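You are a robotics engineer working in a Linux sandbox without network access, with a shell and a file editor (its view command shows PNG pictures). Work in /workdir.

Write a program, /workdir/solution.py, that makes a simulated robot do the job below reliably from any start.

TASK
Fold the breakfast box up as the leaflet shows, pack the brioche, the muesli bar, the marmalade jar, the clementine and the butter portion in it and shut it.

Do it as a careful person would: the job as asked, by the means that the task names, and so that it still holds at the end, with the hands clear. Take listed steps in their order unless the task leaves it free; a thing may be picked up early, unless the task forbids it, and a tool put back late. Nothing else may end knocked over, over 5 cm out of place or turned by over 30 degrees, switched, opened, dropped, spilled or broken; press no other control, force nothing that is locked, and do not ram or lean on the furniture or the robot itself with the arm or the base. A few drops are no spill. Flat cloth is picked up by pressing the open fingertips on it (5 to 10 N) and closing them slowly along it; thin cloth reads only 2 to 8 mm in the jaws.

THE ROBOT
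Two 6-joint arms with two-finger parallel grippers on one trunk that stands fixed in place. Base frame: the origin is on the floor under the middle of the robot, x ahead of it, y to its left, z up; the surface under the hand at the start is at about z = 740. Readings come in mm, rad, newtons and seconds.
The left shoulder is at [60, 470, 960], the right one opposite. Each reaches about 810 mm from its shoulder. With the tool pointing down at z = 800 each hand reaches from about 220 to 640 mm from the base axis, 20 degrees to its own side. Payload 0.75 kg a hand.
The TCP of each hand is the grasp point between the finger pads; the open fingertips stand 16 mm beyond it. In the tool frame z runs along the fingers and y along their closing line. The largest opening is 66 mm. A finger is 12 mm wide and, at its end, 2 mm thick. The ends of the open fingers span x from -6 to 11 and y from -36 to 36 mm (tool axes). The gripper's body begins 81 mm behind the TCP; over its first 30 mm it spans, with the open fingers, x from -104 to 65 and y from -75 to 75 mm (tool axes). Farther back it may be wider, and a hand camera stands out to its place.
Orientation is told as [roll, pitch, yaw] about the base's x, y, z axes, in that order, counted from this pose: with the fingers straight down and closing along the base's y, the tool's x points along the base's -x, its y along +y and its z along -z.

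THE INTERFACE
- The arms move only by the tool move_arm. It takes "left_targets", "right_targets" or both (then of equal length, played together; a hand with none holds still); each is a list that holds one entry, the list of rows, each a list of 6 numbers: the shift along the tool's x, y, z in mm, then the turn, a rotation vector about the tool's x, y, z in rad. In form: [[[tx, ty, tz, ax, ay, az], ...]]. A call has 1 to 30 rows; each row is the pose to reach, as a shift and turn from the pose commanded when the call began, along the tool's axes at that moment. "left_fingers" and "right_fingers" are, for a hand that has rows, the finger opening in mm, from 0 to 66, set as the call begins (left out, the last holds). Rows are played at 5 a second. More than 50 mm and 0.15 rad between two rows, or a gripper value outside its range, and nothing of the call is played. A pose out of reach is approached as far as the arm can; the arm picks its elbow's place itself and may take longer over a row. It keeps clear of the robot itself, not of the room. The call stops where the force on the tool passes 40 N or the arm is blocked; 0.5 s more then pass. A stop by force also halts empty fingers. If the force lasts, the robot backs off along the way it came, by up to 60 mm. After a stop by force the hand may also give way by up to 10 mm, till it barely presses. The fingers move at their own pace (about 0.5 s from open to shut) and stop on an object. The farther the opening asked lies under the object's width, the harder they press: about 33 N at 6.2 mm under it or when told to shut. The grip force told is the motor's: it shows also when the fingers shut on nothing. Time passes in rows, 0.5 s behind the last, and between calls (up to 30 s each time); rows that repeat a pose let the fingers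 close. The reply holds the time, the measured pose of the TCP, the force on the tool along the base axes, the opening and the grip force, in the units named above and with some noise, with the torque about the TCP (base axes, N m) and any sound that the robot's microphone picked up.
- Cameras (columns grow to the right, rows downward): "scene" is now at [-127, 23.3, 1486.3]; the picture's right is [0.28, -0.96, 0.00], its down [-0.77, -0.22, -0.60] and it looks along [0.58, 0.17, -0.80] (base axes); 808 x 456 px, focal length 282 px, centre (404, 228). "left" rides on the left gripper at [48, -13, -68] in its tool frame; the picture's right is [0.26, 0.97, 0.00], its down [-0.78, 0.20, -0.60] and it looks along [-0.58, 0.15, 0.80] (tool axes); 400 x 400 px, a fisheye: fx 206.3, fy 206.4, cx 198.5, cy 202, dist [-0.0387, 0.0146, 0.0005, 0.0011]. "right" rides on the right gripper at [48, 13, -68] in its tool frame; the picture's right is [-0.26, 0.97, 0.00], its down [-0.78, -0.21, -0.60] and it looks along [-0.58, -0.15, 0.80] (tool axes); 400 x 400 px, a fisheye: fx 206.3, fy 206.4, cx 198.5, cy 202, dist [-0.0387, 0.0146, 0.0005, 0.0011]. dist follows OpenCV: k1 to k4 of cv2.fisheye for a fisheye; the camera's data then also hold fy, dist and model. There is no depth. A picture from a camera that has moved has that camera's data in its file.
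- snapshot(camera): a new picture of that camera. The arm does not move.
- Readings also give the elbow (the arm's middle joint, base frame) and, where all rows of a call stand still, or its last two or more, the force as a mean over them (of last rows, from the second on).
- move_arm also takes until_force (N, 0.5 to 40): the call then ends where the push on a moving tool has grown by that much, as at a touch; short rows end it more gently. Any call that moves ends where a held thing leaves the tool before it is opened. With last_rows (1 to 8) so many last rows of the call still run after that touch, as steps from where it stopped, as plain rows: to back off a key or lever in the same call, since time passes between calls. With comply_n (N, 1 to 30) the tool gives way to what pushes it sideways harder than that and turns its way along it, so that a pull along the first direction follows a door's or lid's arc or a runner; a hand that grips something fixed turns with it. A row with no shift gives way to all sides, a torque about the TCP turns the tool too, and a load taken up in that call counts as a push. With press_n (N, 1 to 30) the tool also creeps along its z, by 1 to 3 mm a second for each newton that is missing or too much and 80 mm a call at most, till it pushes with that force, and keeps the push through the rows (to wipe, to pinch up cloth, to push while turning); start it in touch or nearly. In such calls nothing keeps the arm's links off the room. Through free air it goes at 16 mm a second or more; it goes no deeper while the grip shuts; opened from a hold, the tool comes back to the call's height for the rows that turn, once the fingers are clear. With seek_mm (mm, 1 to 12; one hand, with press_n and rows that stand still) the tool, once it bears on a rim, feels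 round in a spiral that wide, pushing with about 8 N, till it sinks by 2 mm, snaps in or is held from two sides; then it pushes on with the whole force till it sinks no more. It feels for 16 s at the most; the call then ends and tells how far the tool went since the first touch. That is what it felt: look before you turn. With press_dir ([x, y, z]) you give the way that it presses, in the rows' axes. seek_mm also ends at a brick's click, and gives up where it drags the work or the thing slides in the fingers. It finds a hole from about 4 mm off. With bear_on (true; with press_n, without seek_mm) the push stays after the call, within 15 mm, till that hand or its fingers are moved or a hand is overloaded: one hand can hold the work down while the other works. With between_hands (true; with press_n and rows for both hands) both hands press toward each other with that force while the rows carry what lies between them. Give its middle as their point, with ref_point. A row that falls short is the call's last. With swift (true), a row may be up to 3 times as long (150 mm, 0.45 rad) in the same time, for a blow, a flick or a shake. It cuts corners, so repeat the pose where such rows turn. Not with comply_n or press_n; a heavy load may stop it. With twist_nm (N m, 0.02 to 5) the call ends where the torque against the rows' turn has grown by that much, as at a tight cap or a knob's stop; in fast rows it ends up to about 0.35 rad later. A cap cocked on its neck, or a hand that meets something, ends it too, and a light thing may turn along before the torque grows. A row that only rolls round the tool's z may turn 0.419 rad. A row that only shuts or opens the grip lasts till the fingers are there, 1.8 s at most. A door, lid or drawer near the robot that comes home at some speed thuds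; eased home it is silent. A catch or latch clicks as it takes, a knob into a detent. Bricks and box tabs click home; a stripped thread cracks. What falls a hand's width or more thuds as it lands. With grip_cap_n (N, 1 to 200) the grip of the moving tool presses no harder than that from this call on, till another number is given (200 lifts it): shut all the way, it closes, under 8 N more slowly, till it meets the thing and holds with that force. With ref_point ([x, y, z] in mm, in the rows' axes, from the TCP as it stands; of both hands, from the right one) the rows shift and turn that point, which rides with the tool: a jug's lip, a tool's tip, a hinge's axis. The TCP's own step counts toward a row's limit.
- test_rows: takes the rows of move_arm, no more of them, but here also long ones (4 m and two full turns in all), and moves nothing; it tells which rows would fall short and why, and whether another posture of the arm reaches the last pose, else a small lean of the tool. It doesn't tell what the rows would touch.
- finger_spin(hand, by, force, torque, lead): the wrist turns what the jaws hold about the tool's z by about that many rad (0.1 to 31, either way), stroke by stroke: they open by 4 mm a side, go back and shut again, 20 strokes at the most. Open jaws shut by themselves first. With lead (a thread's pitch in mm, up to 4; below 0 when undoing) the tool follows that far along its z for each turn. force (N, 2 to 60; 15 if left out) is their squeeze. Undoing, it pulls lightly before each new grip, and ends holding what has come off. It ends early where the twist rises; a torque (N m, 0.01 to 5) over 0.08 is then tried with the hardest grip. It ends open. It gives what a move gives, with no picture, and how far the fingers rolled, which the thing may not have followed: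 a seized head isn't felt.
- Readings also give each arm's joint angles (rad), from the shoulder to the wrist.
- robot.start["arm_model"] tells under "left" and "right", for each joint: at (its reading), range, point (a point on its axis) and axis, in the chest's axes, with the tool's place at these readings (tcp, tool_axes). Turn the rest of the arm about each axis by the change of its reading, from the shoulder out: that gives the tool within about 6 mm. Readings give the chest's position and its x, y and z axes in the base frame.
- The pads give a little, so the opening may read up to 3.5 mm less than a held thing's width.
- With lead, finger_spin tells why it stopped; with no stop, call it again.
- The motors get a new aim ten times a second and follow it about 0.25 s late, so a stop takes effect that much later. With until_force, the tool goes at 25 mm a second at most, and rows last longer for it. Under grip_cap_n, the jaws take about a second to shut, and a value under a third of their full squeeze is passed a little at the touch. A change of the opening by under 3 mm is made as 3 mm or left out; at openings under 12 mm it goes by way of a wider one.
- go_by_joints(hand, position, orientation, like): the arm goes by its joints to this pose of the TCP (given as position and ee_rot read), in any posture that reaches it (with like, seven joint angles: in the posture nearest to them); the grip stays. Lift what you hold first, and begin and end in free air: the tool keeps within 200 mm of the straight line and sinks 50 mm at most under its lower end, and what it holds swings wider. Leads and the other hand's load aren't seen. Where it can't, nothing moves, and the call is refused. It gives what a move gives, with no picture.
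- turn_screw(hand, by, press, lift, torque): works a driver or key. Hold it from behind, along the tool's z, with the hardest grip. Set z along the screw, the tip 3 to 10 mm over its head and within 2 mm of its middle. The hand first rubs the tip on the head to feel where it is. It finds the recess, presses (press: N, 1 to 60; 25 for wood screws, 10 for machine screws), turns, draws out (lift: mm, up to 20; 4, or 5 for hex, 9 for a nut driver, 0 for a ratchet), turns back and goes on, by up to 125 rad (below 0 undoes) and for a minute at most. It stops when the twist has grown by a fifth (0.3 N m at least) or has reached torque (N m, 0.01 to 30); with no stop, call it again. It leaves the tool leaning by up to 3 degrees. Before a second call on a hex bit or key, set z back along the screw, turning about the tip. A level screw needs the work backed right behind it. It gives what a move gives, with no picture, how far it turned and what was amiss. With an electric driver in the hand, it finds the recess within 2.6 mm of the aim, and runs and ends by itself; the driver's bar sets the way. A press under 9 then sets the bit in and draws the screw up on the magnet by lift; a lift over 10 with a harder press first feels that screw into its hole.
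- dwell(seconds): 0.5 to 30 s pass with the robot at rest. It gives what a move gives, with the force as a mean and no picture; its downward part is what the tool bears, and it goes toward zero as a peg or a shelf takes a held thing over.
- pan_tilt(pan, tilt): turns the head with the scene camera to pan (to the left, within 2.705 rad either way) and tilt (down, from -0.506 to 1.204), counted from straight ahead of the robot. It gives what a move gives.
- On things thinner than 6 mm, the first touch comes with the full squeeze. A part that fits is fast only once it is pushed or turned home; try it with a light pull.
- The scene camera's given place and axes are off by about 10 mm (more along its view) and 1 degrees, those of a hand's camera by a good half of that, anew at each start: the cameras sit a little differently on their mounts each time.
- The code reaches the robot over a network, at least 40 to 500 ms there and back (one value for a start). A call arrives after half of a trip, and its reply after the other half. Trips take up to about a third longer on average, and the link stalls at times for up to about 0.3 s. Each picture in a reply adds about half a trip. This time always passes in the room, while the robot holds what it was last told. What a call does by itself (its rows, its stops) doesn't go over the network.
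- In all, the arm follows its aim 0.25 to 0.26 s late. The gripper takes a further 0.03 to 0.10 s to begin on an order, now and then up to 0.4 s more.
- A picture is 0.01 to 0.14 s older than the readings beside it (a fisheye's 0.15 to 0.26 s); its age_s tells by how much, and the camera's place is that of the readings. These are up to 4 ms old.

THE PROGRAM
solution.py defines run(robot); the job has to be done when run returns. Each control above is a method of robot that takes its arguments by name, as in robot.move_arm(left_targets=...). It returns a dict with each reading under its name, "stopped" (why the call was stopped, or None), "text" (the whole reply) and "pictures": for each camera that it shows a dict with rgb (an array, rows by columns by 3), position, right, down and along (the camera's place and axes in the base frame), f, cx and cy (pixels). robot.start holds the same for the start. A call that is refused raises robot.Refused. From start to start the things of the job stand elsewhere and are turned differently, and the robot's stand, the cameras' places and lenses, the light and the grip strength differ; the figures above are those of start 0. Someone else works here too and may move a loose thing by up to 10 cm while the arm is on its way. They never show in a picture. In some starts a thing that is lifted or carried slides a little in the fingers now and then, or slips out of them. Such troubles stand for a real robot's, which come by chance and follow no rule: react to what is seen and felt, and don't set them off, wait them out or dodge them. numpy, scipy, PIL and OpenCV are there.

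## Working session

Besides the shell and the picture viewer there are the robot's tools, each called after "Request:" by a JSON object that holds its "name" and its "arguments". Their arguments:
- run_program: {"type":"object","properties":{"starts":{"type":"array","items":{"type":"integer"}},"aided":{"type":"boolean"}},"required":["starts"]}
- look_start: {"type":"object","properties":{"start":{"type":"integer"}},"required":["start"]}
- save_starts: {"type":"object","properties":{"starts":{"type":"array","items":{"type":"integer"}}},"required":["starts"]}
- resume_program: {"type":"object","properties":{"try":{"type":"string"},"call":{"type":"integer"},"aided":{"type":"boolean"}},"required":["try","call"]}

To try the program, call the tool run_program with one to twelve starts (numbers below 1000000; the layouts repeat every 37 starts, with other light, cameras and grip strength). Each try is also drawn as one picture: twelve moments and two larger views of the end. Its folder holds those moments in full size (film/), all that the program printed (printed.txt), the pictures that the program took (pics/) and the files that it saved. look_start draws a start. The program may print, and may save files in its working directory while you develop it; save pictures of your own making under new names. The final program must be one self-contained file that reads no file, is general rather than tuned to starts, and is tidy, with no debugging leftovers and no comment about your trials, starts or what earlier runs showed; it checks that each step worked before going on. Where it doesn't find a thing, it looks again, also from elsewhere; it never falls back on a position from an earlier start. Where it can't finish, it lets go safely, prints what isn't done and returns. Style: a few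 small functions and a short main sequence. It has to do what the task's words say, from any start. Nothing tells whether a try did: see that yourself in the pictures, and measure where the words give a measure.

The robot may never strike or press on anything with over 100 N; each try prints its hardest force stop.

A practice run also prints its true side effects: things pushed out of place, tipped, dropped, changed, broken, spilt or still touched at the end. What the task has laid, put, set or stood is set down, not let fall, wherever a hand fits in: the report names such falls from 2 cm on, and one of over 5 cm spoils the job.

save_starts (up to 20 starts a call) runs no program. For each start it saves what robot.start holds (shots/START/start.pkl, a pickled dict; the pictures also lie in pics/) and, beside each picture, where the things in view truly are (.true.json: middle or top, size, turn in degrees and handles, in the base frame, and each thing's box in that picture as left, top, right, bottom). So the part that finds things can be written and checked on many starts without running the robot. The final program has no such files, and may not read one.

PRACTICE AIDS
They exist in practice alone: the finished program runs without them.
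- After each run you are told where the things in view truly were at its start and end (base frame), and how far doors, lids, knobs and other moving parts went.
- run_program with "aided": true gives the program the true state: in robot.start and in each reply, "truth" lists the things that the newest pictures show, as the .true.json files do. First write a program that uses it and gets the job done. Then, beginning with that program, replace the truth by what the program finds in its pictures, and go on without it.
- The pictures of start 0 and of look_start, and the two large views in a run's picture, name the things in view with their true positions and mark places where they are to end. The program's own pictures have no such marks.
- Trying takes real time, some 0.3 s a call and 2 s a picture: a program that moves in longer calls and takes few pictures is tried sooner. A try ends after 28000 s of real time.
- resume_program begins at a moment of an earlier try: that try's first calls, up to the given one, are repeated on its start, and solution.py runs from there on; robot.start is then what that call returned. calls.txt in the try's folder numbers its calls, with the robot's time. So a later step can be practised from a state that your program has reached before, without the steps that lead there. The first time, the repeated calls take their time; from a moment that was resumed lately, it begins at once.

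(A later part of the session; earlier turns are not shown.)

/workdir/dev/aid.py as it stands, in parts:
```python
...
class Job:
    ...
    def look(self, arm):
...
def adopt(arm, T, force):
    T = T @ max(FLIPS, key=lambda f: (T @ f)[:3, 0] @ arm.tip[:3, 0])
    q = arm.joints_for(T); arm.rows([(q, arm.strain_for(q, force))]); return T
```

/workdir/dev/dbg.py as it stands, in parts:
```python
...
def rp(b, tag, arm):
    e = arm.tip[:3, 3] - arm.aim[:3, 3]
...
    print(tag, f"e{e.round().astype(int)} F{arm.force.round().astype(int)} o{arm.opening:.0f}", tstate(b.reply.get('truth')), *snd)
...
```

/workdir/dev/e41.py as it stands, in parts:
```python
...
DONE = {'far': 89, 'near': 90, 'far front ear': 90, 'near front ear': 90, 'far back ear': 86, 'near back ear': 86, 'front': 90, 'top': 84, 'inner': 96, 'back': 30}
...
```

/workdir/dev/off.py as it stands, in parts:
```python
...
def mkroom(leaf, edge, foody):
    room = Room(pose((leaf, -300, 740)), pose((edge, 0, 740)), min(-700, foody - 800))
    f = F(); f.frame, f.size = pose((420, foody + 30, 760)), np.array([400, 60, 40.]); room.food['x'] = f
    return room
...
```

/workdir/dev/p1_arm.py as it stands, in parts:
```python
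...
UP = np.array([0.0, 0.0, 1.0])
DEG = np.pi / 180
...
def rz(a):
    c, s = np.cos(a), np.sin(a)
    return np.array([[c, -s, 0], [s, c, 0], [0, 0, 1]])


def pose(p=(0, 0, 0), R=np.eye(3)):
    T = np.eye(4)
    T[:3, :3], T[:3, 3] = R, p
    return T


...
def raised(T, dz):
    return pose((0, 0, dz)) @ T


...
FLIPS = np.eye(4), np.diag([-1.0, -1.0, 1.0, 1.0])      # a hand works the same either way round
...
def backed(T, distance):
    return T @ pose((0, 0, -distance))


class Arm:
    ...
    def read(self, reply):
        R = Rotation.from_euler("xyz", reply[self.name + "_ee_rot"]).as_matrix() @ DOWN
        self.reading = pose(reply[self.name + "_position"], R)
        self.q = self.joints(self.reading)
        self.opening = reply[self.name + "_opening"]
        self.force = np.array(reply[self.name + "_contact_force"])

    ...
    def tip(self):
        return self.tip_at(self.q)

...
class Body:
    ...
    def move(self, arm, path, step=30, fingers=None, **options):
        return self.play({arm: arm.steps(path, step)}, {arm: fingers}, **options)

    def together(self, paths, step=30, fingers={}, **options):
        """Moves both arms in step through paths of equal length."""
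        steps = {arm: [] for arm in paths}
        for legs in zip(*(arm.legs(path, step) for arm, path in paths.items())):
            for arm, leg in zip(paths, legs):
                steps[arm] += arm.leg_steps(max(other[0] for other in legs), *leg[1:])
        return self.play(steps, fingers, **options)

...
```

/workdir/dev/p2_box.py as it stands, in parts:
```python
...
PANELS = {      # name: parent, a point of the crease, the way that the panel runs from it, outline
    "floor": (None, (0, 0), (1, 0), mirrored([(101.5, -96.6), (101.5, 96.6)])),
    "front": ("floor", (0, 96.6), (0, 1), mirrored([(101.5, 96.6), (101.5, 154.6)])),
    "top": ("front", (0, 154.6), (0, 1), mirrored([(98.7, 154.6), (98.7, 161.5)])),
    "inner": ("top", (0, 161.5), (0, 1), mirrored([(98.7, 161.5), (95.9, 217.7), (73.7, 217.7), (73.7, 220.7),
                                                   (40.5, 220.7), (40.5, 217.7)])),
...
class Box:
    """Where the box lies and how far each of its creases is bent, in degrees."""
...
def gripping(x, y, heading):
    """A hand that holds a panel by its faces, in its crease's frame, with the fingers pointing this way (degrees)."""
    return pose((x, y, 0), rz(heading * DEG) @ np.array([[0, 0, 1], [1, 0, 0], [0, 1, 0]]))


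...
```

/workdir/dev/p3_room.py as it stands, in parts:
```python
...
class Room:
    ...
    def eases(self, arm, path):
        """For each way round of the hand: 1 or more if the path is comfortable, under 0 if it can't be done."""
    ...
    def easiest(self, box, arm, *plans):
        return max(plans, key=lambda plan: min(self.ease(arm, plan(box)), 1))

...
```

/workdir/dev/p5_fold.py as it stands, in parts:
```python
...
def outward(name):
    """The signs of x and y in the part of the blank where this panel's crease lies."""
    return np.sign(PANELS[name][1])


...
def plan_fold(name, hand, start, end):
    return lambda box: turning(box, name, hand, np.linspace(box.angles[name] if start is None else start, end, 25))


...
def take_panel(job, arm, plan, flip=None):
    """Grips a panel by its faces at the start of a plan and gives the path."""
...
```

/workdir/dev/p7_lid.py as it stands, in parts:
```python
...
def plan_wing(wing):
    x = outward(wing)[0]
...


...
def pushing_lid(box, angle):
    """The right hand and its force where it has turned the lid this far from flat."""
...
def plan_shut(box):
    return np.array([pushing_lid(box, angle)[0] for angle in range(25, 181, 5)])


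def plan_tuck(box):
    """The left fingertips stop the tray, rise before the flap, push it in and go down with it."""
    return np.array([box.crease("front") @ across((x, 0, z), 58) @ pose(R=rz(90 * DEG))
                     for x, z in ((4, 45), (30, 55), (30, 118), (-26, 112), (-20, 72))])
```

```bash
cd /workdir; cat dev/p5_fold.py dev/p6_front.py
```

```text
# ---------------------------------------------------------------- plans: paths of a hand, given the box

def outward(name):
    """The signs of x and y in the part of the blank where this panel's crease lies."""
    return np.sign(PANELS[name][1])


def turning(box, name, hand, angles):
    return np.array([box.crease(name) @ bent(a) @ hand for a in angles])


def plan_lift_ear(ear):
    """One fingertip stands at the ear's crease, the other takes its end by the edge, and the hand rolls."""
    x, y = outward(ear)
    return lambda box: turning(box, ear, across((28, -25 * x * y, 0.5), 3), range(0, 53, 4))


def plan_raise_side(ear):
    """The lifted ear, taken across its width, is the lever that raises its side wall."""
    side, (x, y) = PANELS[ear][0], outward(ear)

    def plan(box):
        middle = apply(bent(box.angles[side]), (29.4, 0, 10))[0]
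        return turning(box, side, across((middle, 123 * x * y, 5.5)), range(0, 57, 4))
    return plan


def plan_fold(name, hand, start, end):
    return lambda box: turning(box, name, hand, np.linspace(box.angles[name] if start is None else start, end, 25))


def plan_hold(name, hand):
    return lambda box: turning(box, name, hand, [box.angles[name]])


def plan_side(side):
    return plan_fold(side, gripping(39, -30, 180), 88, 143)


def plan_ear(ear):
    x, y = outward(ear)
    return plan_fold(ear, gripping(34, -40 * x * y, 90 * x * y), None, 150)


# ---------------------------------------------------------------- handling the box

def arrive(job, arm, plan, opening, back=60, flip=None, look=True):
    """Brings a hand before the start of a plan, looks at the box from there and gives the path as it then is."""
    if flip is None:
        flip = FLIPS[np.argmax(job.room.eases(arm, plan(job.box)))]
    job.body.travel(arm, backed(plan(job.box)[0] @ flip, back), opening)
    if look:
        job.look(arm)
    return plan(job.box) @ flip


def take_panel(job, arm, plan, flip=None):
    """Grips a panel by its faces at the start of a plan and gives the path."""
    for _ in range(3):
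        path = arrive(job, arm, plan, 32, flip=flip)
        job.body.move(arm, [backed(path[0], 30), path[0]], 12)
        job.body.grip(arm, 0, rows=1)
        if 1.0 < arm.opening < 14:
            return path
        let_go(job, arm)
    raise Trouble("the fingers find no card")


def let_go(job, arm, opening=26, back=60):
    job.body.move(arm, [arm.aim, arm.aim, backed(arm.aim, back)], 15, opening, grip_cap_n=200)


def place_box(job, tasks, handles):
    """Moves the box, by the best of these handles, to where the arms can do these tasks."""
    body, arm = job.body, job.body.right
    for _ in range(3):
        motion = job.room.best_frame(job.box, tasks + [(arm, handles[0][0])]) @ inv(job.box.frame)
        if np.allclose(motion, np.eye(4)):
            return
        eases = [job.room.eases(arm, np.array([blend(T, motion @ T, t) for t in np.linspace(0, 1, 12)]))
                 for T in (plan(job.box)[0] for plan, _ in handles)]
        best = np.argmax([min(e.max(), 1) for e in eases])
        plan, take = handles[best]
        goal = motion @ job.box.frame
        hand = take(job, arm, plan, FLIPS[np.argmax(eases[best])])[0]
        body.move(arm, [raised(hand, 2), raised(goal @ inv(job.box.frame) @ hand, 2)], 10)
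        job.box.frame = goal
        let_go(job, arm, min(66, arm.opening + 22))
        job.look(arm)


def lift_ear(job, ear):
    body, arm = job.body, job.body.right
    for attempt in range(5):
        path = arrive(job, arm, plan_lift_ear(ear), 66)
        crease = job.box.crease(ear)
        landing = pose(crease[:3, 0] * 3) @ path[0]
        body.move(arm, [raised(landing, 10)], free=True)
        body.move(arm, [landing, (landing, -4 * UP)], 4)
        path = raised(path, np.clip(arm.tip[2, 3] - landing[2, 3], -3, 4))
        press = -(13 + attempt % 2 * 3) * UP
        rocking = [pose(-crease[:3, 0]) @ turn(path[0, :3, 3], crease[:3, 1], -a * DEG) @ path[0] for a in np.linspace(0.5, 3, 9)]
        body.move(arm, [(rocking[0], press)], 4)
        body.move(arm, [(T, press) for T in rocking], 4, 30, grip_cap_n=5); rp(body, 'pinch', arm)
        body.move(arm, [(T, press * min(1, 1.6 - i / 10)) for i, T in enumerate(path[1:])], 4); rp(body, 'roll', arm)
        job.box.angles[ear] = 24 if arm.opening > 40 else 3
        body.robot.dwell(seconds=2)
        body.move(arm, [raised(path[-1], z) for z in (6, 8, 10)] + [raised(path[-5], 60)], 15, 66, grip_cap_n=200)
        job.look(arm)
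        if job.box.angles[ear] > 16:
            return
    raise Trouble(f"the {ear} doesn't come off the table")


def take_ear(job, arm, plan, flip=None):
    """Grips a lifted ear across its width at the start of a plan and gives the path."""
    for _ in range(3):
        path = arrive(job, arm, plan, 66, 70, flip)
        job.body.move(arm, [backed(path[0], 45), path[0]], 10)
        job.body.grip(arm, 30, 14, rows=4)
        if arm.opening > 36:
            return path
        let_go(job, arm, 66)
    raise Trouble("the fingers find no ear")


def overfold(job, arm, name, path, start, end, force=0.0, seconds=5):
    """Bends a held panel along the path, holds it there till the crease has set, and lets it spring back."""
    normals = turning(job.box, name, np.eye(4), np.linspace(start, end, len(path)))[:, :3, 2]
    forces = force * np.clip(np.linspace(-1.5, 1, len(path)), 0, 1)[:, None] * normals
    job.body.move(arm, list(zip(path, forces)), 10)
    rp(job.body, 'over', arm); job.body.robot.dwell(seconds=seconds)
    job.box.angles[name] = rest = 0.62 * (end - 9)
    job.body.move(arm, list(path[max(0, round((rest - start) / (end - start) * (len(path) - 1))):][::-1]), 10)


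def raise_side(job, side):
    body, arm = job.body, job.body.right
    ear = {"far": "far back ear", "near": "near front ear"}[side]
    tasks = [(arm, plan_lift_ear(ear)), (arm, plan_raise_side(ear)), (arm, plan_side(side))]
    if side == "near":
        place_box(job, tasks, side_handles("far"))
    lift_ear(job, ear)
    if side == "far":
        place_box(job, tasks[1:], [(plan_raise_side(ear), take_ear)])
    for _ in range(4):
        path = take_ear(job, arm, plan_raise_side(ear))
        body.move(arm, [(T, -3 * UP) for T in path], 6)
        body.robot.dwell(seconds=3)
        job.box.angles[side] = 0.62 * (job.box.angles[side] + 47)
        away = plan_raise_side(ear)(job.box.folded({side: 0}))[-1] @ pose((0, 0, -3))
        away = pose(away[:3, 3] + 2 * UP, path[-1, :3, :3])
        body.move(arm, [away] * 4 + [backed(away, 45), backed(path[4], 80)], 12, 66, grip_cap_n=200)
        job.look(arm)
        if job.box.angles[side] > 42:
            break
    path = arrive(job, arm, plan_side(side), 44)
    start = pose(job.box.crease(side)[:3, :3] @ (28, 0, -15)) @ path[0]
    body.move(arm, [backed(start, 40), start], 12)
    body.move(arm, [blend(start, path[0], t) for t in np.linspace(0, 1, 7)], 12, 0, grip_cap_n=10)
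    body.grip(arm, 0, rows=1); rp(body, 'shut', arm)
    overfold(job, arm, side, path, 88, 143, 13)
    let_go(job, arm)
    job.look(arm)


def side_handles(*sides):
    return [(plan_hold(side, gripping(38, 0, 180)), take_panel) for side in sides]


def plan_pin(box):
    """The left fingertips come down on the end of the blank."""
    return np.array([box.crease("front") @ across((100, 0, z), 48) @ pose(R=rz(90 * DEG)) for z in (15, 5)])


def fold_ears(job):
    body, left, right = job.body, job.body.left, job.body.right
    ears = [name for name in PANELS if name.endswith(" ear")]
    place_box(job, [(left, plan_pin)] + [(right, plan_ear(ear)) for ear in ears], side_handles("near", "far"))
    body.retire(right)
    pin = arrive(job, left, plan_pin, 50, 40, look=False)
    body.move(left, [*pin, (pin[1], -7 * UP)], 10)
    for ear in ears:
        path = take_panel(job, right, plan_ear(ear))
        overfold(job, right, ear, path, job.box.angles[ear], 150, seconds=4)
        let_go(job, right)
    let_go(job, left, 50, 90)


# ---------------------------------------------------------------- the front wall

def rocked(box, angle):
    """The box with its front lifted, while the end of its lid stays on the table."""
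    return Box(box.frame @ turn(np.array([0, -388, 0]), (1, 0, 0), angle * DEG), box.angles)


def ploughing(box, angle):
    """The left hand and its force where one fingertip has turned the inner wall this far from flat."""
    over = max(0, angle - 90)
    if over:
        p = (-3, 0, 58) + apply(bent(90 + over / 2), (6.9, 0, 0)) + apply(bent(angle), (37, 0, -1.5))
        force = (-np.interp(over, (0, 18, 90, 126), (2.5, 5, 3, 1.5)), 0, -np.interp(over, (0, 60, 126), (0, 5, 8)))
    else:
        p, force = apply(bent(angle), (103, 0, -1.5)), 2.5 * bent(max(angle, 45))[:3, 2]
    lean = np.interp(angle, (24, 90, 180, 216), (46, 42, 18, 4))
    hand = across(p + (0, 50, 0), lean, -np.interp(lean, (0, 15, 30, 45), (38, 33, 22, 5)))
    crease = box.crease("front")
    return crease @ hand @ pose((0, 31 * (angle > 80), 0)), crease[:3, :3] @ force


def plan_plough(box):
    return np.array([ploughing(box, angle)[0] for angle in range(24, 217, 6)])


def plan_steady(box):
    """The right hand rocks the box by its near side, sets it down and holds that side upright."""
    return np.array([rocked(box, rock).crease("near") @ bent(lean) @ gripping(38, 65, 195)
                     for rock, lean in ((0, box.angles["near"]), (8, 72), (1, 76), (0, 91))])


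def plan_press(box):
    """The right fingertips come down on the ridge of the doubled wall."""
    return np.array([box.crease("front") @ across((-6, -75, z), -5) @ pose(R=rz(90 * DEG)) for z in (80, 63)])


def roll_front(job):
    """Raises the front wall, rolls the inner wall over the ears and takes both between the left fingers."""
    body, left, right = job.body, job.body.left, job.body.right
    steady = take_panel(job, right, plan_steady)
    body.move(right, steady[1:2], 10)
    flip = FLIPS[np.argmax(job.room.eases(left, plan_plough(job.box)))]
    body.move(left, arrive(job, left, plan_plough, 0, 50, flip, look=False)[:1], 10)
    body.move(right, steady[2:3], 6)
    for angles, opening in ((range(24, 79, 6), 0), (range(84, 217, 6), 62)):
        pushes = [(T @ flip, force) for T, force in (ploughing(job.box, a) for a in angles)]
        holds = [(steady[3], -7 * UP - force * (1, 1, 0)) for _, force in pushes]
        body.together({left: pushes, right: holds}, 5, {left: opening}); rp(body, 'roll', left)
    R = job.box.crease("front")[:3, :3]
    body.move(left, [(pose(R @ (3, 0, -1) * t) @ pushes[-1][0], R @ (-2, 0, -12)) for t in np.linspace(0, 1, 9)],
              fingers=0, grip_cap_n=7); rp(body, 'closing', left)
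    return flip


def latch_front(job, flip):
    body, left, right = job.body, job.body.left, job.body.right
    let_go(job, right)
    path = take_panel(job, right, plan_fold("far", gripping(38, -10, 180), None, 96))
    body.move(right, [(T, -6 * UP) for T in path[4::4]]); rp(body, 'far', left)
    hold = job.box.crease("front") @ across((-3.5, 50, 24), 2, -38) @ flip
    for cap in (10, 14, 20, 200):
        body.move(left, [(blend(left.aim, hold, 0.5), -4 * UP)] * 6, 5, 0, grip_cap_n=cap); rp(body, cap, left)
    let_go(job, right)
    path = arrive(job, right, plan_press, 9, 25)
    body.move(right, path[:1], 5, free=True)
    push = job.box.crease("front")[:3, :3] @ (-0.05, 0, -1)
    body.move(right, [path[1], (path[1], 15 * push)], 4); rp(body, 'press', right)
    body.grip(left, 0, 5, 6); rp(body, 'soft', left)
    body.move(right, [(path[1], force * push) for force in np.linspace(18, 30, 10)]); rp(body, 30, right)
    ridge = pose(left.tip[:3, 3] * (1, 1, 0) + (0, 0, TABLE + 65), hold[:3, :3])
    body.move(left, [raised(ridge, -40)] * 3 + [raised(ridge, 15)], 10, 20, grip_cap_n=200); rp(body, 'out', left)
    body.grip(left, 0)
    body.move(left, [ridge] + [(ridge, -18 * UP)] * 20, 5); rp(body, 'both', left)
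    body.together({left: [ridge, backed(ridge, 60)], right: [path[1], backed(path[1], 60)]}, 15)
    body.retire(left)
    job.look(right)


def fold_front(job):
    left, right = job.body.left, job.body.right
    place_box(job, [(left, plan_plough), (right, plan_steady), (right, plan_press)], side_handles("far", "near"))
    latch_front(job, roll_front(job))
```

```bash
cd /workdir; cat dev/p7_lid.py dev/dbg.py dev/aid.py dev/e41.py dev/e42.py dev/off.py
```

```text
# ---------------------------------------------------------------- the back wall and the lid

def plan_hold_front(y, heading):
    return plan_hold("front", pose((0, 0, 3.5)) @ gripping(30, y, heading))


def plan_tip_back(box):
    """The tray is tipped onto its back wall, which the table keeps flat."""
    crease, hand = box.crease("back"), plan_hold_front(0, 180)(box)[0]
    return np.array([crease @ bent(-a) @ inv(crease) @ hand for a in np.linspace(0, 92, 20)])


def plan_wing(wing):
    x = outward(wing)[0]
    return plan_fold(wing, gripping(37, -54 * x, 118 * x), None, 172)


def plan_flap(box):
    """The lid is lowered while its flap is bent, so that the hand can follow."""
    stages = np.linspace((box.angles["back"], box.angles["flap"]), (28, 135), 25)
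    return np.array([box.folded({"back": back}).crease("flap") @ bent(a) @ gripping(30, 0, 160) for back, a in stages])


FRONT_HANDLES = [(plan_hold_front(0, heading), take_panel) for heading in (180, 205)]
FRONT_HOLDS = [plan_hold_front(20, heading) for heading in (205, 218)]


def raise_back(job):
    body, arm = job.body, job.body.right
    tasks = [(arm, plan) for plan in (plan_wing("far wing"), plan_wing("near wing"), plan_flap)]
    tasks = [(arm, lambda box, plan=plan: plan(box.folded({"back": 30}))) for arm, plan in tasks]
    place_box(job, [(body.left, *FRONT_HOLDS), (arm, plan_tip_back)] + tasks, FRONT_HANDLES)
    path = take_panel(job, arm, plan_tip_back)
    body.move(arm, [(T, -UP * max(0, i - 13)) for i, T in enumerate(path)], 20); rp(body, 'tipped', arm)
    body.robot.dwell(seconds=15)
    body.move(arm, list(path[::-1]), 20)
    job.box.angles["back"] = 30
    let_go(job, arm, 40)
    job.look(arm)


def hold_front(job):
    left = job.body.left
    job.body.retire(job.body.right)
    hold = take_panel(job, left, job.room.easiest(job.box, left, *FRONT_HOLDS))[0]
    job.body.move(left, [(hold, -8 * UP)])


def fold_lid_edges(job):
    body, left, right = job.body, job.body.left, job.body.right
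    hold_front(job)
    for name, plan, seconds, back in (("far wing", plan_wing("far wing"), 8, 13), ("near wing", plan_wing("near wing"), 8, 13), ("flap", plan_flap, 5, 14)):
        path = take_panel(job, right, plan)
        body.move(right, list(path), 20); rp(body, 'over', right); job.look(right)
        body.robot.dwell(seconds=seconds)
        body.move(right, list(path[back:][::-1]), 20)
        let_go(job, right)
        job.look(right)
        body.picture('scene')


def pushing_lid(box, angle):
    """The right hand and its force where it has turned the lid this far from flat."""
    back, reach = min(angle, 90), np.interp(angle, (30, 90, 110), (150, 110, 60))
    p = apply(bent(back), (58, 0, 0)) + apply(bent(angle), (reach, 0, -1.5))
    force = np.interp(angle, (30, 90, 110), (0, 2, 4)) * bent(angle)[:3, 2]
    crease = box.crease("back")
    return crease @ across(p, np.interp(angle, (30, 90, 150), (82, 45, 0))), crease[:3, :3] @ force


def plan_shut(box):
    return np.array([pushing_lid(box, angle)[0] for angle in range(25, 181, 5)])


def plan_tuck(box):
    """The left fingertips stop the tray, rise before the flap, push it in and go down with it."""
    return np.array([box.crease("front") @ across((x, 0, z), 58) @ pose(R=rz(90 * DEG))
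                     for x, z in ((4, 45), (30, 55), (30, 118), (-26, 112), (-20, 72))])

# ---- debugging aids
import pickle, json
np.set_printoptions(suppress=True, precision=1, linewidth=200)
SHORT = {'left side':'far','right side':'near','left front ear':'farFE','right front ear':'nearFE','left back ear':'farBE','right back ear':'nearBE','front wall':'front','wall top':'top','inner wall':'inner','back wall':'back','lid':'lid','left lid wing':'farW','right lid wing':'nearW','lid flap':'flap'}
def tbox(truth):
    t = [t for t in truth if t['name'] == 'breakfast box'][0]
    B = pose((t['centre'][0], t['centre'][1], 740), rz((t['yaw'] - 180) * DEG))
    H = {SHORT[x['name'][14:]]: x for x in truth if x['name'][14:] in SHORT}
    P = [((0, 0), t['centre'])] + [(FLAT[k], x['centre']) for k, x in H.items() if k in FLAT and x['centre'][2] < 746]
    if len(P) > 2:
        f = lambda d: np.r_[np.concatenate([(apply(B @ pose((d[0], d[1], 0), rz(d[2] * DEG)), (*p, 0)) - c)[:2] for p, c in P]), d[2]]
        d = least_squares(f, np.zeros(3), loss='cauchy').x
        B = B @ pose((d[0], d[1], 0), rz(d[2] * DEG))
    return B
FLAT = dict(far=(130.5, 0), near=(-130.5, 0), front=(0, 125.6), back=(0, -125.6), lid=(0, -246.1), flap=(0, -362.7))
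def tang(b, k): return ([t['now'] for t in b.reply['truth'] if SHORT.get(t['name'][14:]) == k] + [np.nan])[0]
_seen = {}
def tstate(truth):
    o = ''
    for t in truth or []:
        n = t['name'][14:]
        if t['name'] == 'breakfast box': o += f"box{[int(c) for c in t['centre']]} {(t['yaw'])%360-180:.0f} t{t['tilt']} "
        if n in SHORT and abs(t['now'] - _seen.get(n, 0)) > 1.5: _seen[n] = t['now']; o += f"{SHORT[n]}={t['now']:.0f} "
    return o
def say(b, tag, arm, B):
    r = b.reply; x = [l for l in r['text'].split('\n') if not l.startswith(('left_', 'right_', 'chest', 'head', 'time_s', 'left joints', 'right joints', 'stops so'))]
    print(f"{tag:8s} tip{apply(inv(B), arm.tip[:3, 3])} aim{apply(inv(B), arm.aim[:3, 3])} F{(B[:3,:3].T @ arm.force).round(0)} o{arm.opening} g{r[arm.name + '_finger_force']} | {tstate(r.get('truth'))}", *x)
def felt(a):
    e = a.joints(a.told) - a.q - a.lead(a.goal); w = 1 / np.array([3, 20, 10, 4, 4, 4])
    A = np.array([a.strain_for(a.q, f) for f in np.eye(3)]).T
    return np.linalg.lstsq(A * w[:, None], e * w, rcond=None)[0]
OFFS = {12: ([-33.8, -2.0, -6.0, 65.3, 43.7, -36.2], [-6.7, -14.1, 17.2, 44.0, -31.2, -35.6]), 26: ([11.8,12.7,-10.5,-54.2,12.2,-47.0], [-7.0,1.6,-10.9,19.2,18.9,-8.0])}
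def setup(robot, n):
    b = Body(Counting(robot)); b.left.offsets, b.right.offsets = np.array(OFFS[n]) / 1000
    return b, b.left, b.right
_play = Body.play
def _play2(self, *a, **k):
    ok = _play(self, *a, **k)
    if not ok: print('  !!', *[l[:160] for l in self.reply['text'].split('\n') if 'reach' in l or 'stopped' in l])
    return ok
Body.play = _play2
LONG = dict(farFE='far front ear', nearFE='near front ear', farBE='far back ear', nearBE='near back ear', farW='far wing', nearW='near wing')
_ang = {}; _last = [None]
def truebox(b, look=None):
    tr = b.robot.snapshot(camera=look)['truth'] if look else b.reply['truth']
    _last[0] = tr
    for t in tr:
        k = SHORT.get(t['name'][14:])
        if k: _ang[LONG.get(k, k)] = t['now']
    return Box(tbox(tr), {**dict.fromkeys(PANELS, 0.0), **_ang})
def rp(b, tag, arm):
    e = arm.tip[:3, 3] - arm.aim[:3, 3]
    snd = [l for l in b.reply['text'].split('\n') if 'heard' in l]
    print(tag, f"e{e.round().astype(int)} F{arm.force.round().astype(int)} o{arm.opening:.0f}", tstate(b.reply.get('truth')), *snd)
NCALL = [0]
class Counting:
    def __init__(s, r): s.r = r
    def __getattr__(s, k):
        v = getattr(s.r, k)
        if k in ('start', 'Refused'): return v
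        NCALL[0] += 1; return v

import time
class Job:
    def __init__(self, robot, n, angles=None):
        self.body, L, R = setup(robot, n)
        _ang.update(angles or {})
        self.room = Room(pose(({26: 690, 12: 600}[n], -200, 740)), pose((225, 0, 740)), -720)
        self.box = truebox(self.body, 'scene')
        class F: pass
        f = F(); f.frame, f.size = pose((420, FOODY + 30, 760)), np.array([400, 60, 40.]); self.room.food['x'] = f
    def look(self, arm):
        self.box = truebox(self.body, arm.name); print('  look', NCALL[0], tstate(_last[0]))
_best = Room.best_frame
def _best2(self, box, tasks):
    t = time.time(); F = _best(self, box, tasks); B = Box(F, box.angles)
    print('frame', F[:2, 3].round(), round(np.arctan2(F[1, 0], F[0, 0]) / DEG), 'foot %.1f' % self.footing(box, F[None])[0], [float(round(self.ease(a, p(B)), 1)) for a, p, *_ in tasks], '%.0fs' % (time.time() - t))
    return F
Room.best_frame = _best2
FOODY = 0
def adopt(arm, T, force):
    T = T @ max(FLIPS, key=lambda f: (T @ f)[:3, 0] @ arm.tip[:3, 0])
    q = arm.joints_for(T); arm.rows([(q, arm.strain_for(q, force))]); return T
FOODY = 150
DONE = {'far': 89, 'near': 90, 'far front ear': 90, 'near front ear': 90, 'far back ear': 86, 'near back ear': 86, 'front': 90, 'top': 84, 'inner': 96, 'back': 30}
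def run(robot):
    job = Job(robot, 26, DONE); b = job.body; L, R = b.left, b.right
    fold_lid_edges(job)
    path = take_panel(job, R, plan_fold("far", gripping(38, -10, 180), None, 83)); b.move(R, list(path[4::4])); let_go(job, R); job.look(R)
    let_go(job, L, 40)
    print(job.room.eases(R, plan_shut(job.box)), job.room.eases(L, plan_tuck(job.box)))
    tuck = arrive(job, L, plan_tuck, 20); b.move(L, tuck[:1], 10)
    flip = FLIPS[np.argmax(job.room.eases(R, plan_shut(job.box)))]
    arrive(job, R, plan_shut, 0, flip=flip)
    box = job.box
    def push(angles): return [(T @ flip, f) for T, f in (pushing_lid(box, a) for a in angles)]
    for a in (range(25, 91, 5), range(95, 121, 5), range(125, 141, 5), range(145, 151, 5)):
        b.move(R, push(a), 12); rp(b, a[-1], R); b.picture('left')
    b.move(L, tuck[1:4], 8); rp(b, 'tuck', L); job.look(L)
    b.together({L: tuck[4:], R: push([170])}, 4); rp(b, 'down', R); job.look(L)
FOODY = 60
def run(robot):
    job = Job(robot, 26)
    raise_side(job, 'far'); raise_side(job, 'near'); fold_ears(job); fold_front(job); raise_back(job); fold_lid_edges(job)
import sys
exec(open('solution.py').read())
s = pickle.load(open('shots/26/start.pkl', 'rb')); L, R = Arm('left', s), Arm('right', s)
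class F: pass
def mkroom(leaf, edge, foody):
    room = Room(pose((leaf, -300, 740)), pose((edge, 0, 740)), min(-700, foody - 800))
    f = F(); f.frame, f.size = pose((420, foody + 30, 760)), np.array([400, 60, 40.]); room.food['x'] = f
    return room
ROOMS = [(690, 225, 100), (545, 225, 0), (600, 225, -40), (720, 280, -100)]
B0 = pose((400, -230, 740), rz(-10 * DEG))
exec(open(sys.argv[1]).read()) if len(sys.argv) > 1 else exec(sys.stdin.read())
```

```bash
cd /workdir; python - <<'E'
s=open('dev/p7_lid.py').read()
s=s.replace('''def plan_wing(wing):
    x = outward(wing)[0]
    return plan_fold(wing, gripping(37, -54 * x, 118 * x), None, 172)''','''def plan_wing(wing, heading=105):
    x = outward(wing)[0]
    return plan_fold(wing, gripping(37, -54 * x, heading * x), None, 172)''')
s=s.replace('''        path = take_panel(job, right, plan)
        body.move(right, list(path), 20); rp(body, 'over', right); job.look(right)''','''        if name != "flap":
            print([job.room.eases(right, plan_wing(name, h)(job.box)) for h in (118, 112, 105, 98)])
            plan = job.room.easiest(job.box, right, *(plan_wing(name, h) for h in (118, 112, 105)))
        path = take_panel(job, right, plan)
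        body.move(right, list(path), 20); rp(body, 'over', right); job.look(right)''')
open('dev/p7_lid.py','w').write(s)
E
./mk dev/e41.py; cat > /tmp/o.py <<'E'
B=Box(pose((365,-58,740),rz(7*DEG)),{**dict.fromkeys(PANELS,0.),**DONE})
room=mkroom(690,225,150)
for w in ('far wing','near wing'):
    print([room.eases(R, plan_wing(w,h)(B)) for h in (118,112,105,98)])
E
python dev/off.py /tmp/o.py
```

```text
[array([-0.9, -0.9]), array([-0.9,  0.1]), array([-0.4,  1.4]), array([-0.5,  2.2])]
[array([ 0.2, -0.2]), array([ 0.6, -0.3]), array([ 1. , -0.1]), array([ 1.6, -0.5])]
```

Request:
{"name": "resume_program", "arguments": {"try": "079_start26", "call": 246, "aided": true}}

```text
start 26: the program ran to its end; ended at 898 s after 73 calls; force stops 0; side effects: bb box lid is still touched; bb box flap is still touched; picture: runs/086_start26/film.png
truly, at the start (base frame, mm): breakfast box middle [423.0, -117.0, 741.0], turned 168.0 degrees; brioche middle [413.0, 219.0, 757.0], turned -7.0 degrees; breakfast box inside top [422.0, -119.0, 743.0], turned 168.0 degrees; muesli bar middle [411.0, 337.0, 749.0], turned 127.0 degrees; marmalade jar middle [664.0, 177.0, 760.0], turned 74.0 degrees; clementine middle [554.0, 393.0, 759.0], turned 70.0 degrees; butter portion middle [271.0, 197.0, 748.0], turned 11.0 degrees; breakfast box right side middle [295.0, -90.0, 741.0], turned to 0.0 degrees (shut 90.0, open 0.0); breakfast box right front ear middle [320.0, 30.0, 741.0], turned to -0.0 degrees (shut 90.0, open 0.0); breakfast box right back ear middle [270.0, -210.0, 741.0], turned to 0.0 degrees (shut 90.0, open 0.0); breakfast box front wall middle [449.0, 6.0, 741.0], turned to -0.0 degrees (shut 90.0, open 0.0); breakfast box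 wall top middle [455.0, 38.0, 741.0], turned to -0.0 degrees (shut 90.0, open 0.0); breakfast box back wall middle [397.0, -240.0, 741.0], turned to -0.0 degrees (shut 90.0, open 0.0); breakfast box inner wall middle [462.0, 69.0, 741.0], turned to -0.0 degrees (shut 90.0, open 0.0); breakfast box right lid wing middle [254.0, -337.0, 741.0], turned to 0.0 degrees (shut 90.0, open 0.0); breakfast box left side middle [551.0, -144.0, 741.0], turned to 0.0 degrees (shut 90.0, open 0.0)
truly, at the end (base frame, mm): breakfast box middle [371.0, -52.0, 741.0], turned -172.0 degrees; brioche middle [414.0, 219.0, 757.0], turned -7.0 degrees; muesli bar middle [411.0, 337.0, 749.0], turned 127.0 degrees; marmalade jar middle [664.0, 177.0, 760.0], turned 74.0 degrees; clementine middle [554.0, 393.0, 759.0], turned 70.0 degrees; butter portion middle [271.0, 197.0, 748.0], turned 11.0 degrees; breakfast box wall top middle [358.0, 41.0, 800.0], turned to 82.2 degrees (shut 90.0, open 0.0); breakfast box lid flap middle [361.0, 19.0, 804.0], turned to 128.5 degrees (shut 90.0, open 0.0); breakfast box lid middle [372.0, -59.0, 813.0], turned to 82.7 degrees (shut 90.0, open 0.0); breakfast box inner wall middle [358.0, 37.0, 772.0], turned to 97.0 degrees (shut 90.0, open 0.0); breakfast box front wall middle [357.0, 44.0, 771.0], turned to 89.6 degrees (shut 90.0, open 0.0); breakfast box back wall middle [385.0, -148.0, 771.0], turned to 89.0 degrees (shut 90.0, open 0.0); breakfast box right back ear middle [312.0, -154.0, 771.0], turned to 89.5 degrees (shut 90.0, open 0.0); breakfast box left lid wing middle [467.0, -38.0, 790.0], turned to 88.9 degrees (shut 90.0, open 0.0); breakfast box right lid wing middle [275.0, -65.0, 790.0], turned to 89.6 degrees (shut 90.0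, open 0.0); breakfast box left side middle [472.0, -37.0, 771.0], turned to 88.8 degrees (shut 90.0, open 0.0)
truly, parts that move: breakfast box right side turns from 90 (shut) to 0 (open) degrees: 0 at the start, 0 to 89.1 on the way, 89 at the end; breakfast box right front ear turns from 90 (shut) to 0 (open) degrees: -0 at the start, -0 to 89.7 on the way, 89.6 at the end; breakfast box right back ear turns from 90 (shut) to 0 (open) degrees: 0 at the start, 0 to 90.1 on the way, 89.5 at the end; breakfast box front wall turns from 90 (shut) to 0 (open) degrees: -0 at the start, -0 to 90.1 on the way, 89.6 at the end; breakfast box wall top turns from 90 (shut) to 0 (open) degrees: -0 at the start, -0 to 83.3 on the way, 82.2 at the end; breakfast box back wall turns from 90 (shut) to 0 (open) degrees: -0 at the start, -0 to 90.4 on the way, 89 at the end; breakfast box inner wall turns from 90 (shut) to 0 (open) degrees: -0 at the start, -0 to 97.2 on the way, 97 at the end; breakfast box right lid wing turns from 90 (shut) to 0 (open) degrees: 0 at the start, 0 to 150.5 on the way, 89.6 at the end
  look 4 box[365, -58, 741] 7 t0 top=83 nearFE=90 inner=96 front=90 near=89 far=91 nearBE=86 farBE=86 
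[array([-0.8, -0.7]), array([-0.3,  0.3]), array([-0. ,  1.6]), array([-0.1,  2.4])]
  look 10 box[364, -57, 741] 7 t0 
over e[ 4 -3 -2] F[1 2 2] o6 box[364, -57, 743] 7 t1 farW=149 flap=-21 lid=-6 
  look 15 box[364, -57, 743] 7 t1 farFE=90 
  look 19 box[366, -55, 741] 7 t0 flap=1 farW=89 
[array([-0.4, -0.9]), array([ 0. , -0.5]), array([ 0.7, -0.2]), array([ 1.4, -0.5])]
  look 23 box[366, -55, 741] 7 t0 lid=-1 
over e[-2 -1 -2] F[-5 -3  1] o6 box[366, -55, 741] 7 t0 nearW=150 flap=-23 lid=-10 
  look 28 box[366, -55, 741] 7 t0 
  look 32 box[366, -56, 741] 7 t0 flap=-0 nearW=90 
  look 36 box[366, -56, 741] 7 t0 lid=-1 
over e[ 2 -3 -1] F[-4 -5  2] o2 box[366, -55, 741] 8 t0 flap=134 
  look 40 box[366, -55, 741] 8 t0 
  look 44 box[366, -55, 741] 8 t0 flap=79 
  look 47 box[366, -55, 741] 8 t0 back=28 
  look 52 box[368, -55, 741] 8 t0 far=89 
[-0.3  2.6] [2.7 2.8]
  look 56 box[368, -55, 741] 8 t0 
  look 60 box[368, -55, 741] 8 t0 
90 e[-4  2 -3] F[-5 -3  2] o0 box[367, -55, 742] 8 t0 lid=6 back=87 
120 e[-1 -1 -5] F[-4 -6  2] o0 box[367, -54, 741] 8 t0 lid=30 back=90 farBE=90 nearBE=90 
140 e[ 0 -1 -6] F[-3 -7  1] o0 box[368, -54, 741] 8 t0 lid=54 
150 e[ 0 -1 -7] F[-5 -8  2] o0 box[368, -54, 741] 8 t0 lid=65 
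tuck e[ 7  6 -3] F[-5  8  2] o19 box[368, -52, 741] 8 t0 flap=118 lid=67 
  look 71 box[368, -52, 741] 8 t0 
down e[ 3 -4 -2] F[ -7 -10  11] o0 box[371, -52, 741] 8 t0 flap=128 lid=83 
  look 73 box[371, -52, 741] 8 t0
```

View /workdir/runs/086_start26/film.png

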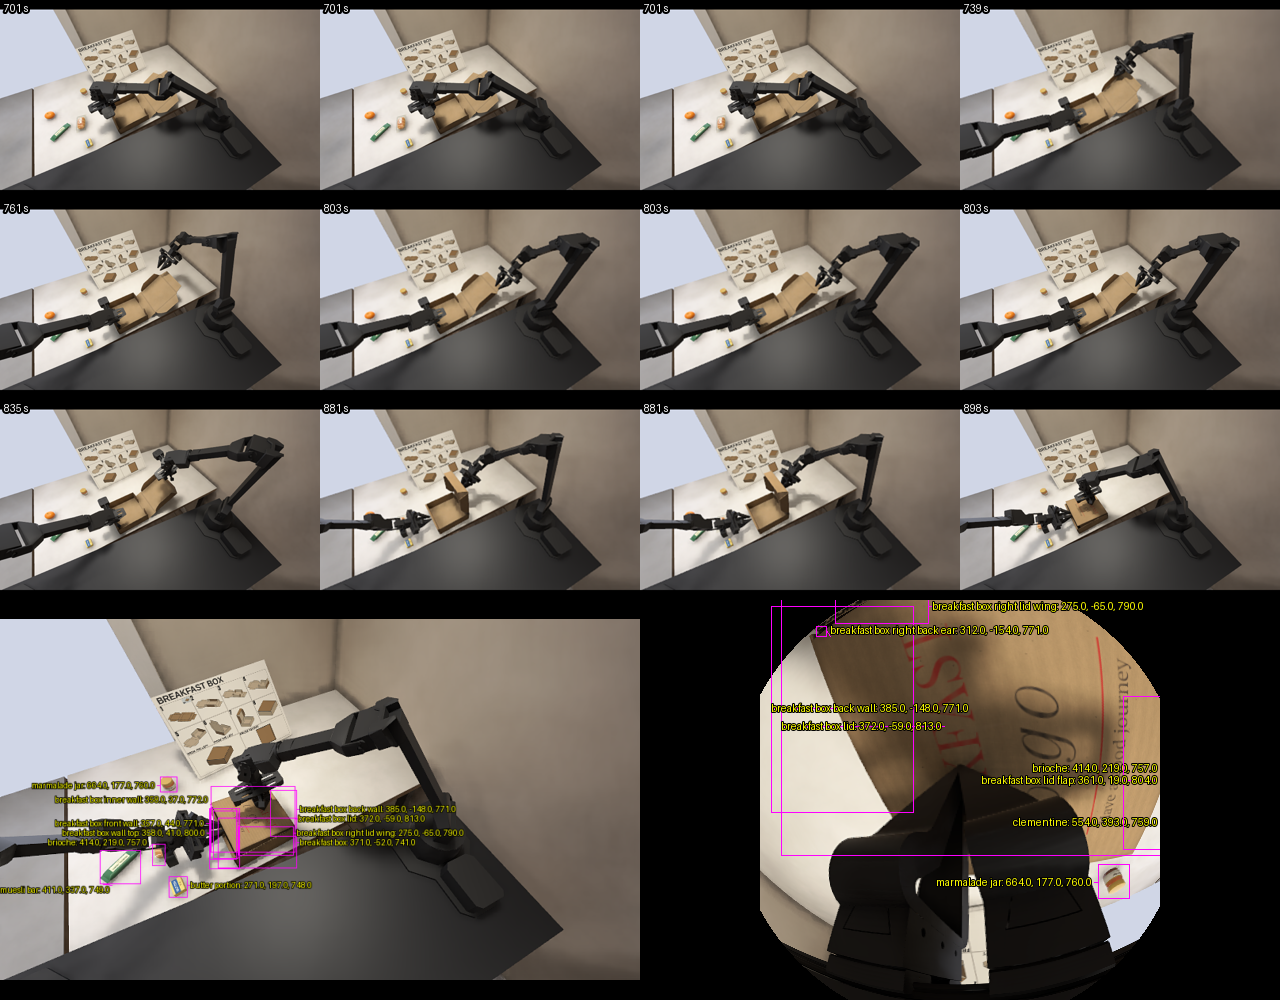

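```bash
cd /workdir; python - <<'E'
s=open('dev/p7_lid.py').read()
s=s.replace("np.interp(angle, (30, 90, 110), (150, 110, 60))","np.interp(angle, (30, 90, 110, 125, 150), (150, 110, 60, 60, 120))")
s=s.replace("((4, 45), (30, 55), (30, 118), (-26, 112), (-20, 72))","((4, 45), (30, 55), (30, 118), (-25, 112), (-17, 72))")
s=s.replace("            print([job.room.eases(right, plan_wing(name, h)(job.box)) for h in (118, 112, 105, 98)])\n","")
s=s.replace("for h in (118, 112, 105)))","for h in (105, 98)))")
open('dev/p7_lid.py','w').write(s)
E
cat > dev/e43.py <<'E'
FOODY = 150
DONE = {'far': 89, 'near': 90, 'far front ear': 90, 'near front ear': 90, 'far back ear': 86, 'near back ear': 86, 'front': 90, 'top': 84, 'inner': 96, 'back': 30}
def run(robot):
    job = Job(robot, 26, DONE); b = job.body; L, R = b.left, b.right
    tuck = plan_tuck(job.box); tuck = tuck @ max(FLIPS, key=lambda f: (tuck[0] @ f)[:3, 0] @ L.tip[:3, 0]); adopt(L, tuck[0], np.zeros(3))
    flip = FLIPS[np.argmax(job.room.eases(R, plan_shut(job.box)))]
    box = job.box
    def push(angles): return [(T @ flip, f) for T, f in (pushing_lid(box, a) for a in angles)]
    b.move(R, push(range(25, 154, 4)), 12); rp(b, 150, R); job.look(L)
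    b.move(L, tuck[1:4], 8); rp(b, 'tuck', L); job.look(L)
    b.together({L: tuck[4:], R: push([167])}, 4); rp(b, 'down', R); job.look(L)
    b.move(L, [backed(tuck[4], 60)], 10); rp(b, 'out', L); job.look(L)
    b.move(R, push([172, 177, 180]), 4); rp(b, 'shut', R); job.look(L)
    T = push([180])[0][0]
    b.move(R, [(T, -12 * UP)] * 10, 4); rp(b, 'press', R); job.look(L)
    b.move(R, [T, raised(T, 80)], 8); rp(b, 'off', R); job.look(L)
    robot.dwell(seconds=20); job.look(L)
E
./mk dev/e43.py; grep -n "" runs/086_start26/calls.txt | tail -18 | cut -c1-100
```

```text
302:302 861.4 s snapshot
303:303 863.4 s move_arm
304:304 870.2 s move_arm
305:305 873.9 s move_arm
306:306 874.2 s snapshot
307:307 881.2 s move_arm
308:308 882.3 s move_arm
309:309 882.5 s snapshot
310:310 885.4 s move_arm
311:311 885.6 s snapshot
312:312 887.5 s move_arm
313:313 887.7 s snapshot
314:314 888.9 s move_arm
315:315 889.2 s snapshot
316:316 894.0 s move_arm
317:317 894.2 s snapshot
318:318 897.3 s move_arm
319:319 897.6 s snapshot
```

Request:
{"name": "resume_program", "arguments": {"try": "086_start26", "call": 306, "aided": true}}

```text
start 26: the program ran to its end; ended at 929 s after 18 calls; force stops 0; side effects: none; picture: runs/087_start26/film.png
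truly, at the start (base frame, mm): breakfast box middle [423.0, -117.0, 741.0], turned 168.0 degrees; brioche middle [413.0, 219.0, 757.0], turned -7.0 degrees; breakfast box inside top [422.0, -119.0, 743.0], turned 168.0 degrees; muesli bar middle [411.0, 337.0, 749.0], turned 127.0 degrees; marmalade jar middle [664.0, 177.0, 760.0], turned 74.0 degrees; clementine middle [554.0, 393.0, 759.0], turned 70.0 degrees; butter portion middle [271.0, 197.0, 748.0], turned 11.0 degrees; breakfast box right side middle [295.0, -90.0, 741.0], turned to 0.0 degrees (shut 90.0, open 0.0); breakfast box right front ear middle [320.0, 30.0, 741.0], turned to -0.0 degrees (shut 90.0, open 0.0); breakfast box right back ear middle [270.0, -210.0, 741.0], turned to 0.0 degrees (shut 90.0, open 0.0); breakfast box front wall middle [449.0, 6.0, 741.0], turned to -0.0 degrees (shut 90.0, open 0.0); breakfast box wall top middle [455.0, 38.0, 741.0], turned to -0.0 degrees (shut 90.0, open 0.0); breakfast box back wall middle [397.0, -240.0, 741.0], turned to -0.0 degrees (shut 90.0, open 0.0); breakfast box inner wall middle [462.0, 69.0, 741.0], turned to -0.0 degrees (shut 90.0, open 0.0); breakfast box right lid wing middle [254.0, -337.0, 741.0], turned to 0.0 degrees (shut 90.0, open 0.0); breakfast box left side middle [551.0, -144.0, 741.0], turned to 0.0 degrees (shut 90.0, open 0.0)
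truly, at the end (base frame, mm): brioche middle [415.0, 219.0, 757.0], turned -8.0 degrees; muesli bar middle [411.0, 337.0, 749.0], turned 127.0 degrees; marmalade jar middle [664.0, 177.0, 760.0], turned 74.0 degrees; clementine middle [554.0, 393.0, 759.0], turned 70.0 degrees; butter portion middle [271.0, 197.0, 748.0], turned 11.0 degrees; breakfast box wall top middle [356.0, 29.0, 800.0], turned to 82.0 degrees (shut 90.0, open 0.0); breakfast box front wall middle [355.0, 32.0, 771.0], turned to 89.6 degrees (shut 90.0, open 0.0); breakfast box inner wall middle [356.0, 25.0, 772.0], turned to 97.2 degrees (shut 90.0, open 0.0); breakfast box lid flap middle [357.0, 22.0, 768.0], turned to 88.3 degrees (shut 90.0, open 0.0); breakfast box lid middle [370.0, -69.0, 796.0], turned to 91.9 degrees (shut 90.0, open 0.0); breakfast box left lid wing middle [466.0, -51.0, 773.0], turned to 88.9 degrees (shut 90.0, open 0.0); breakfast box left side middle [470.0, -49.0, 771.0], turned to 89.5 degrees (shut 90.0, open 0.0); breakfast box right lid wing middle [274.0, -80.0, 773.0], turned to 89.6 degrees (shut 90.0, open 0.0); breakfast box right side middle [269.0, -79.0, 771.0], turned to 89.5 degrees (shut 90.0, open 0.0); breakfast box back wall middle [384.0, -159.0, 771.0], turned to 90.1 degrees (shut 90.0, open 0.0); leaflet middle [795.0, -106.0, 873.0], turned -76.0 degrees
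truly, parts that move: breakfast box right side turns from 90 (shut) to 0 (open) degrees: 0 at the start, 0 to 89.5 on the way, 89.5 at the end; breakfast box right front ear turns from 90 (shut) to 0 (open) degrees: -0 at the start, -0 to -0 on the way, -0 at the end; breakfast box right back ear turns from 90 (shut) to 0 (open) degrees: 0 at the start, 0 to 86.3 on the way, 86.2 at the end; breakfast box front wall turns from 90 (shut) to 0 (open) degrees: -0 at the start, -0 to 90.1 on the way, 89.6 at the end; breakfast box wall top turns from 90 (shut) to 0 (open) degrees: -0 at the start, -0 to 83.3 on the way, 82 at the end; breakfast box back wall turns from 90 (shut) to 0 (open) degrees: -0 at the start, -0 to 90.4 on the way, 90.1 at the end; breakfast box inner wall turns from 90 (shut) to 0 (open) degrees: -0 at the start, -0 to 97.2 on the way, 97.2 at the end; breakfast box right lid wing turns from 90 (shut) to 0 (open) degrees: 0 at the start, 0 to 150.5 on the way, 89.6 at the end
150 e[-2 -1 -7] F[-5 -8  1] o0 box[368, -53, 741] 9 t0 top=82 front=90 inner=97 lid=65 flap=79 farW=89 nearW=90 far=89 back=90 
  look 4 box[368, -53, 741] 9 t0 
tuck e[  1   5 -13] F[-5  6  2] o19 box[369, -61, 741] 9 t0 flap=100 lid=68 near=89 
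  look 6 box[369, -61, 741] 9 t0 
down e[-1 -3 -7] F[-4 -8  2] o0 box[369, -64, 741] 9 t0 flap=96 lid=80 
  look 8 box[369, -64, 741] 9 t0 
out e[  0   1 -11] F[ 2 -4 -4] o19 box[369, -64, 741] 9 t0 
  look 10 box[369, -64, 741] 9 t0 
shut e[-1 -4 -5] F[1 2 5] o0 box[370, -64, 741] 9 t0 lid=92 flap=89 
  look 12 box[370, -64, 741] 9 t0 
press e[ 0 -4 -5] F[-3 -5 16] o0 box[370, -64, 741] 9 t0 
  look 14 box[370, -64, 741] 9 t0 
off e[ 0 -1 -4] F[ 1  2 -4] o0 box[370, -64, 741] 9 t0 
  look 16 box[370, -64, 741] 9 t0 
  look 17 box[370, -64, 741] 9 t0
```

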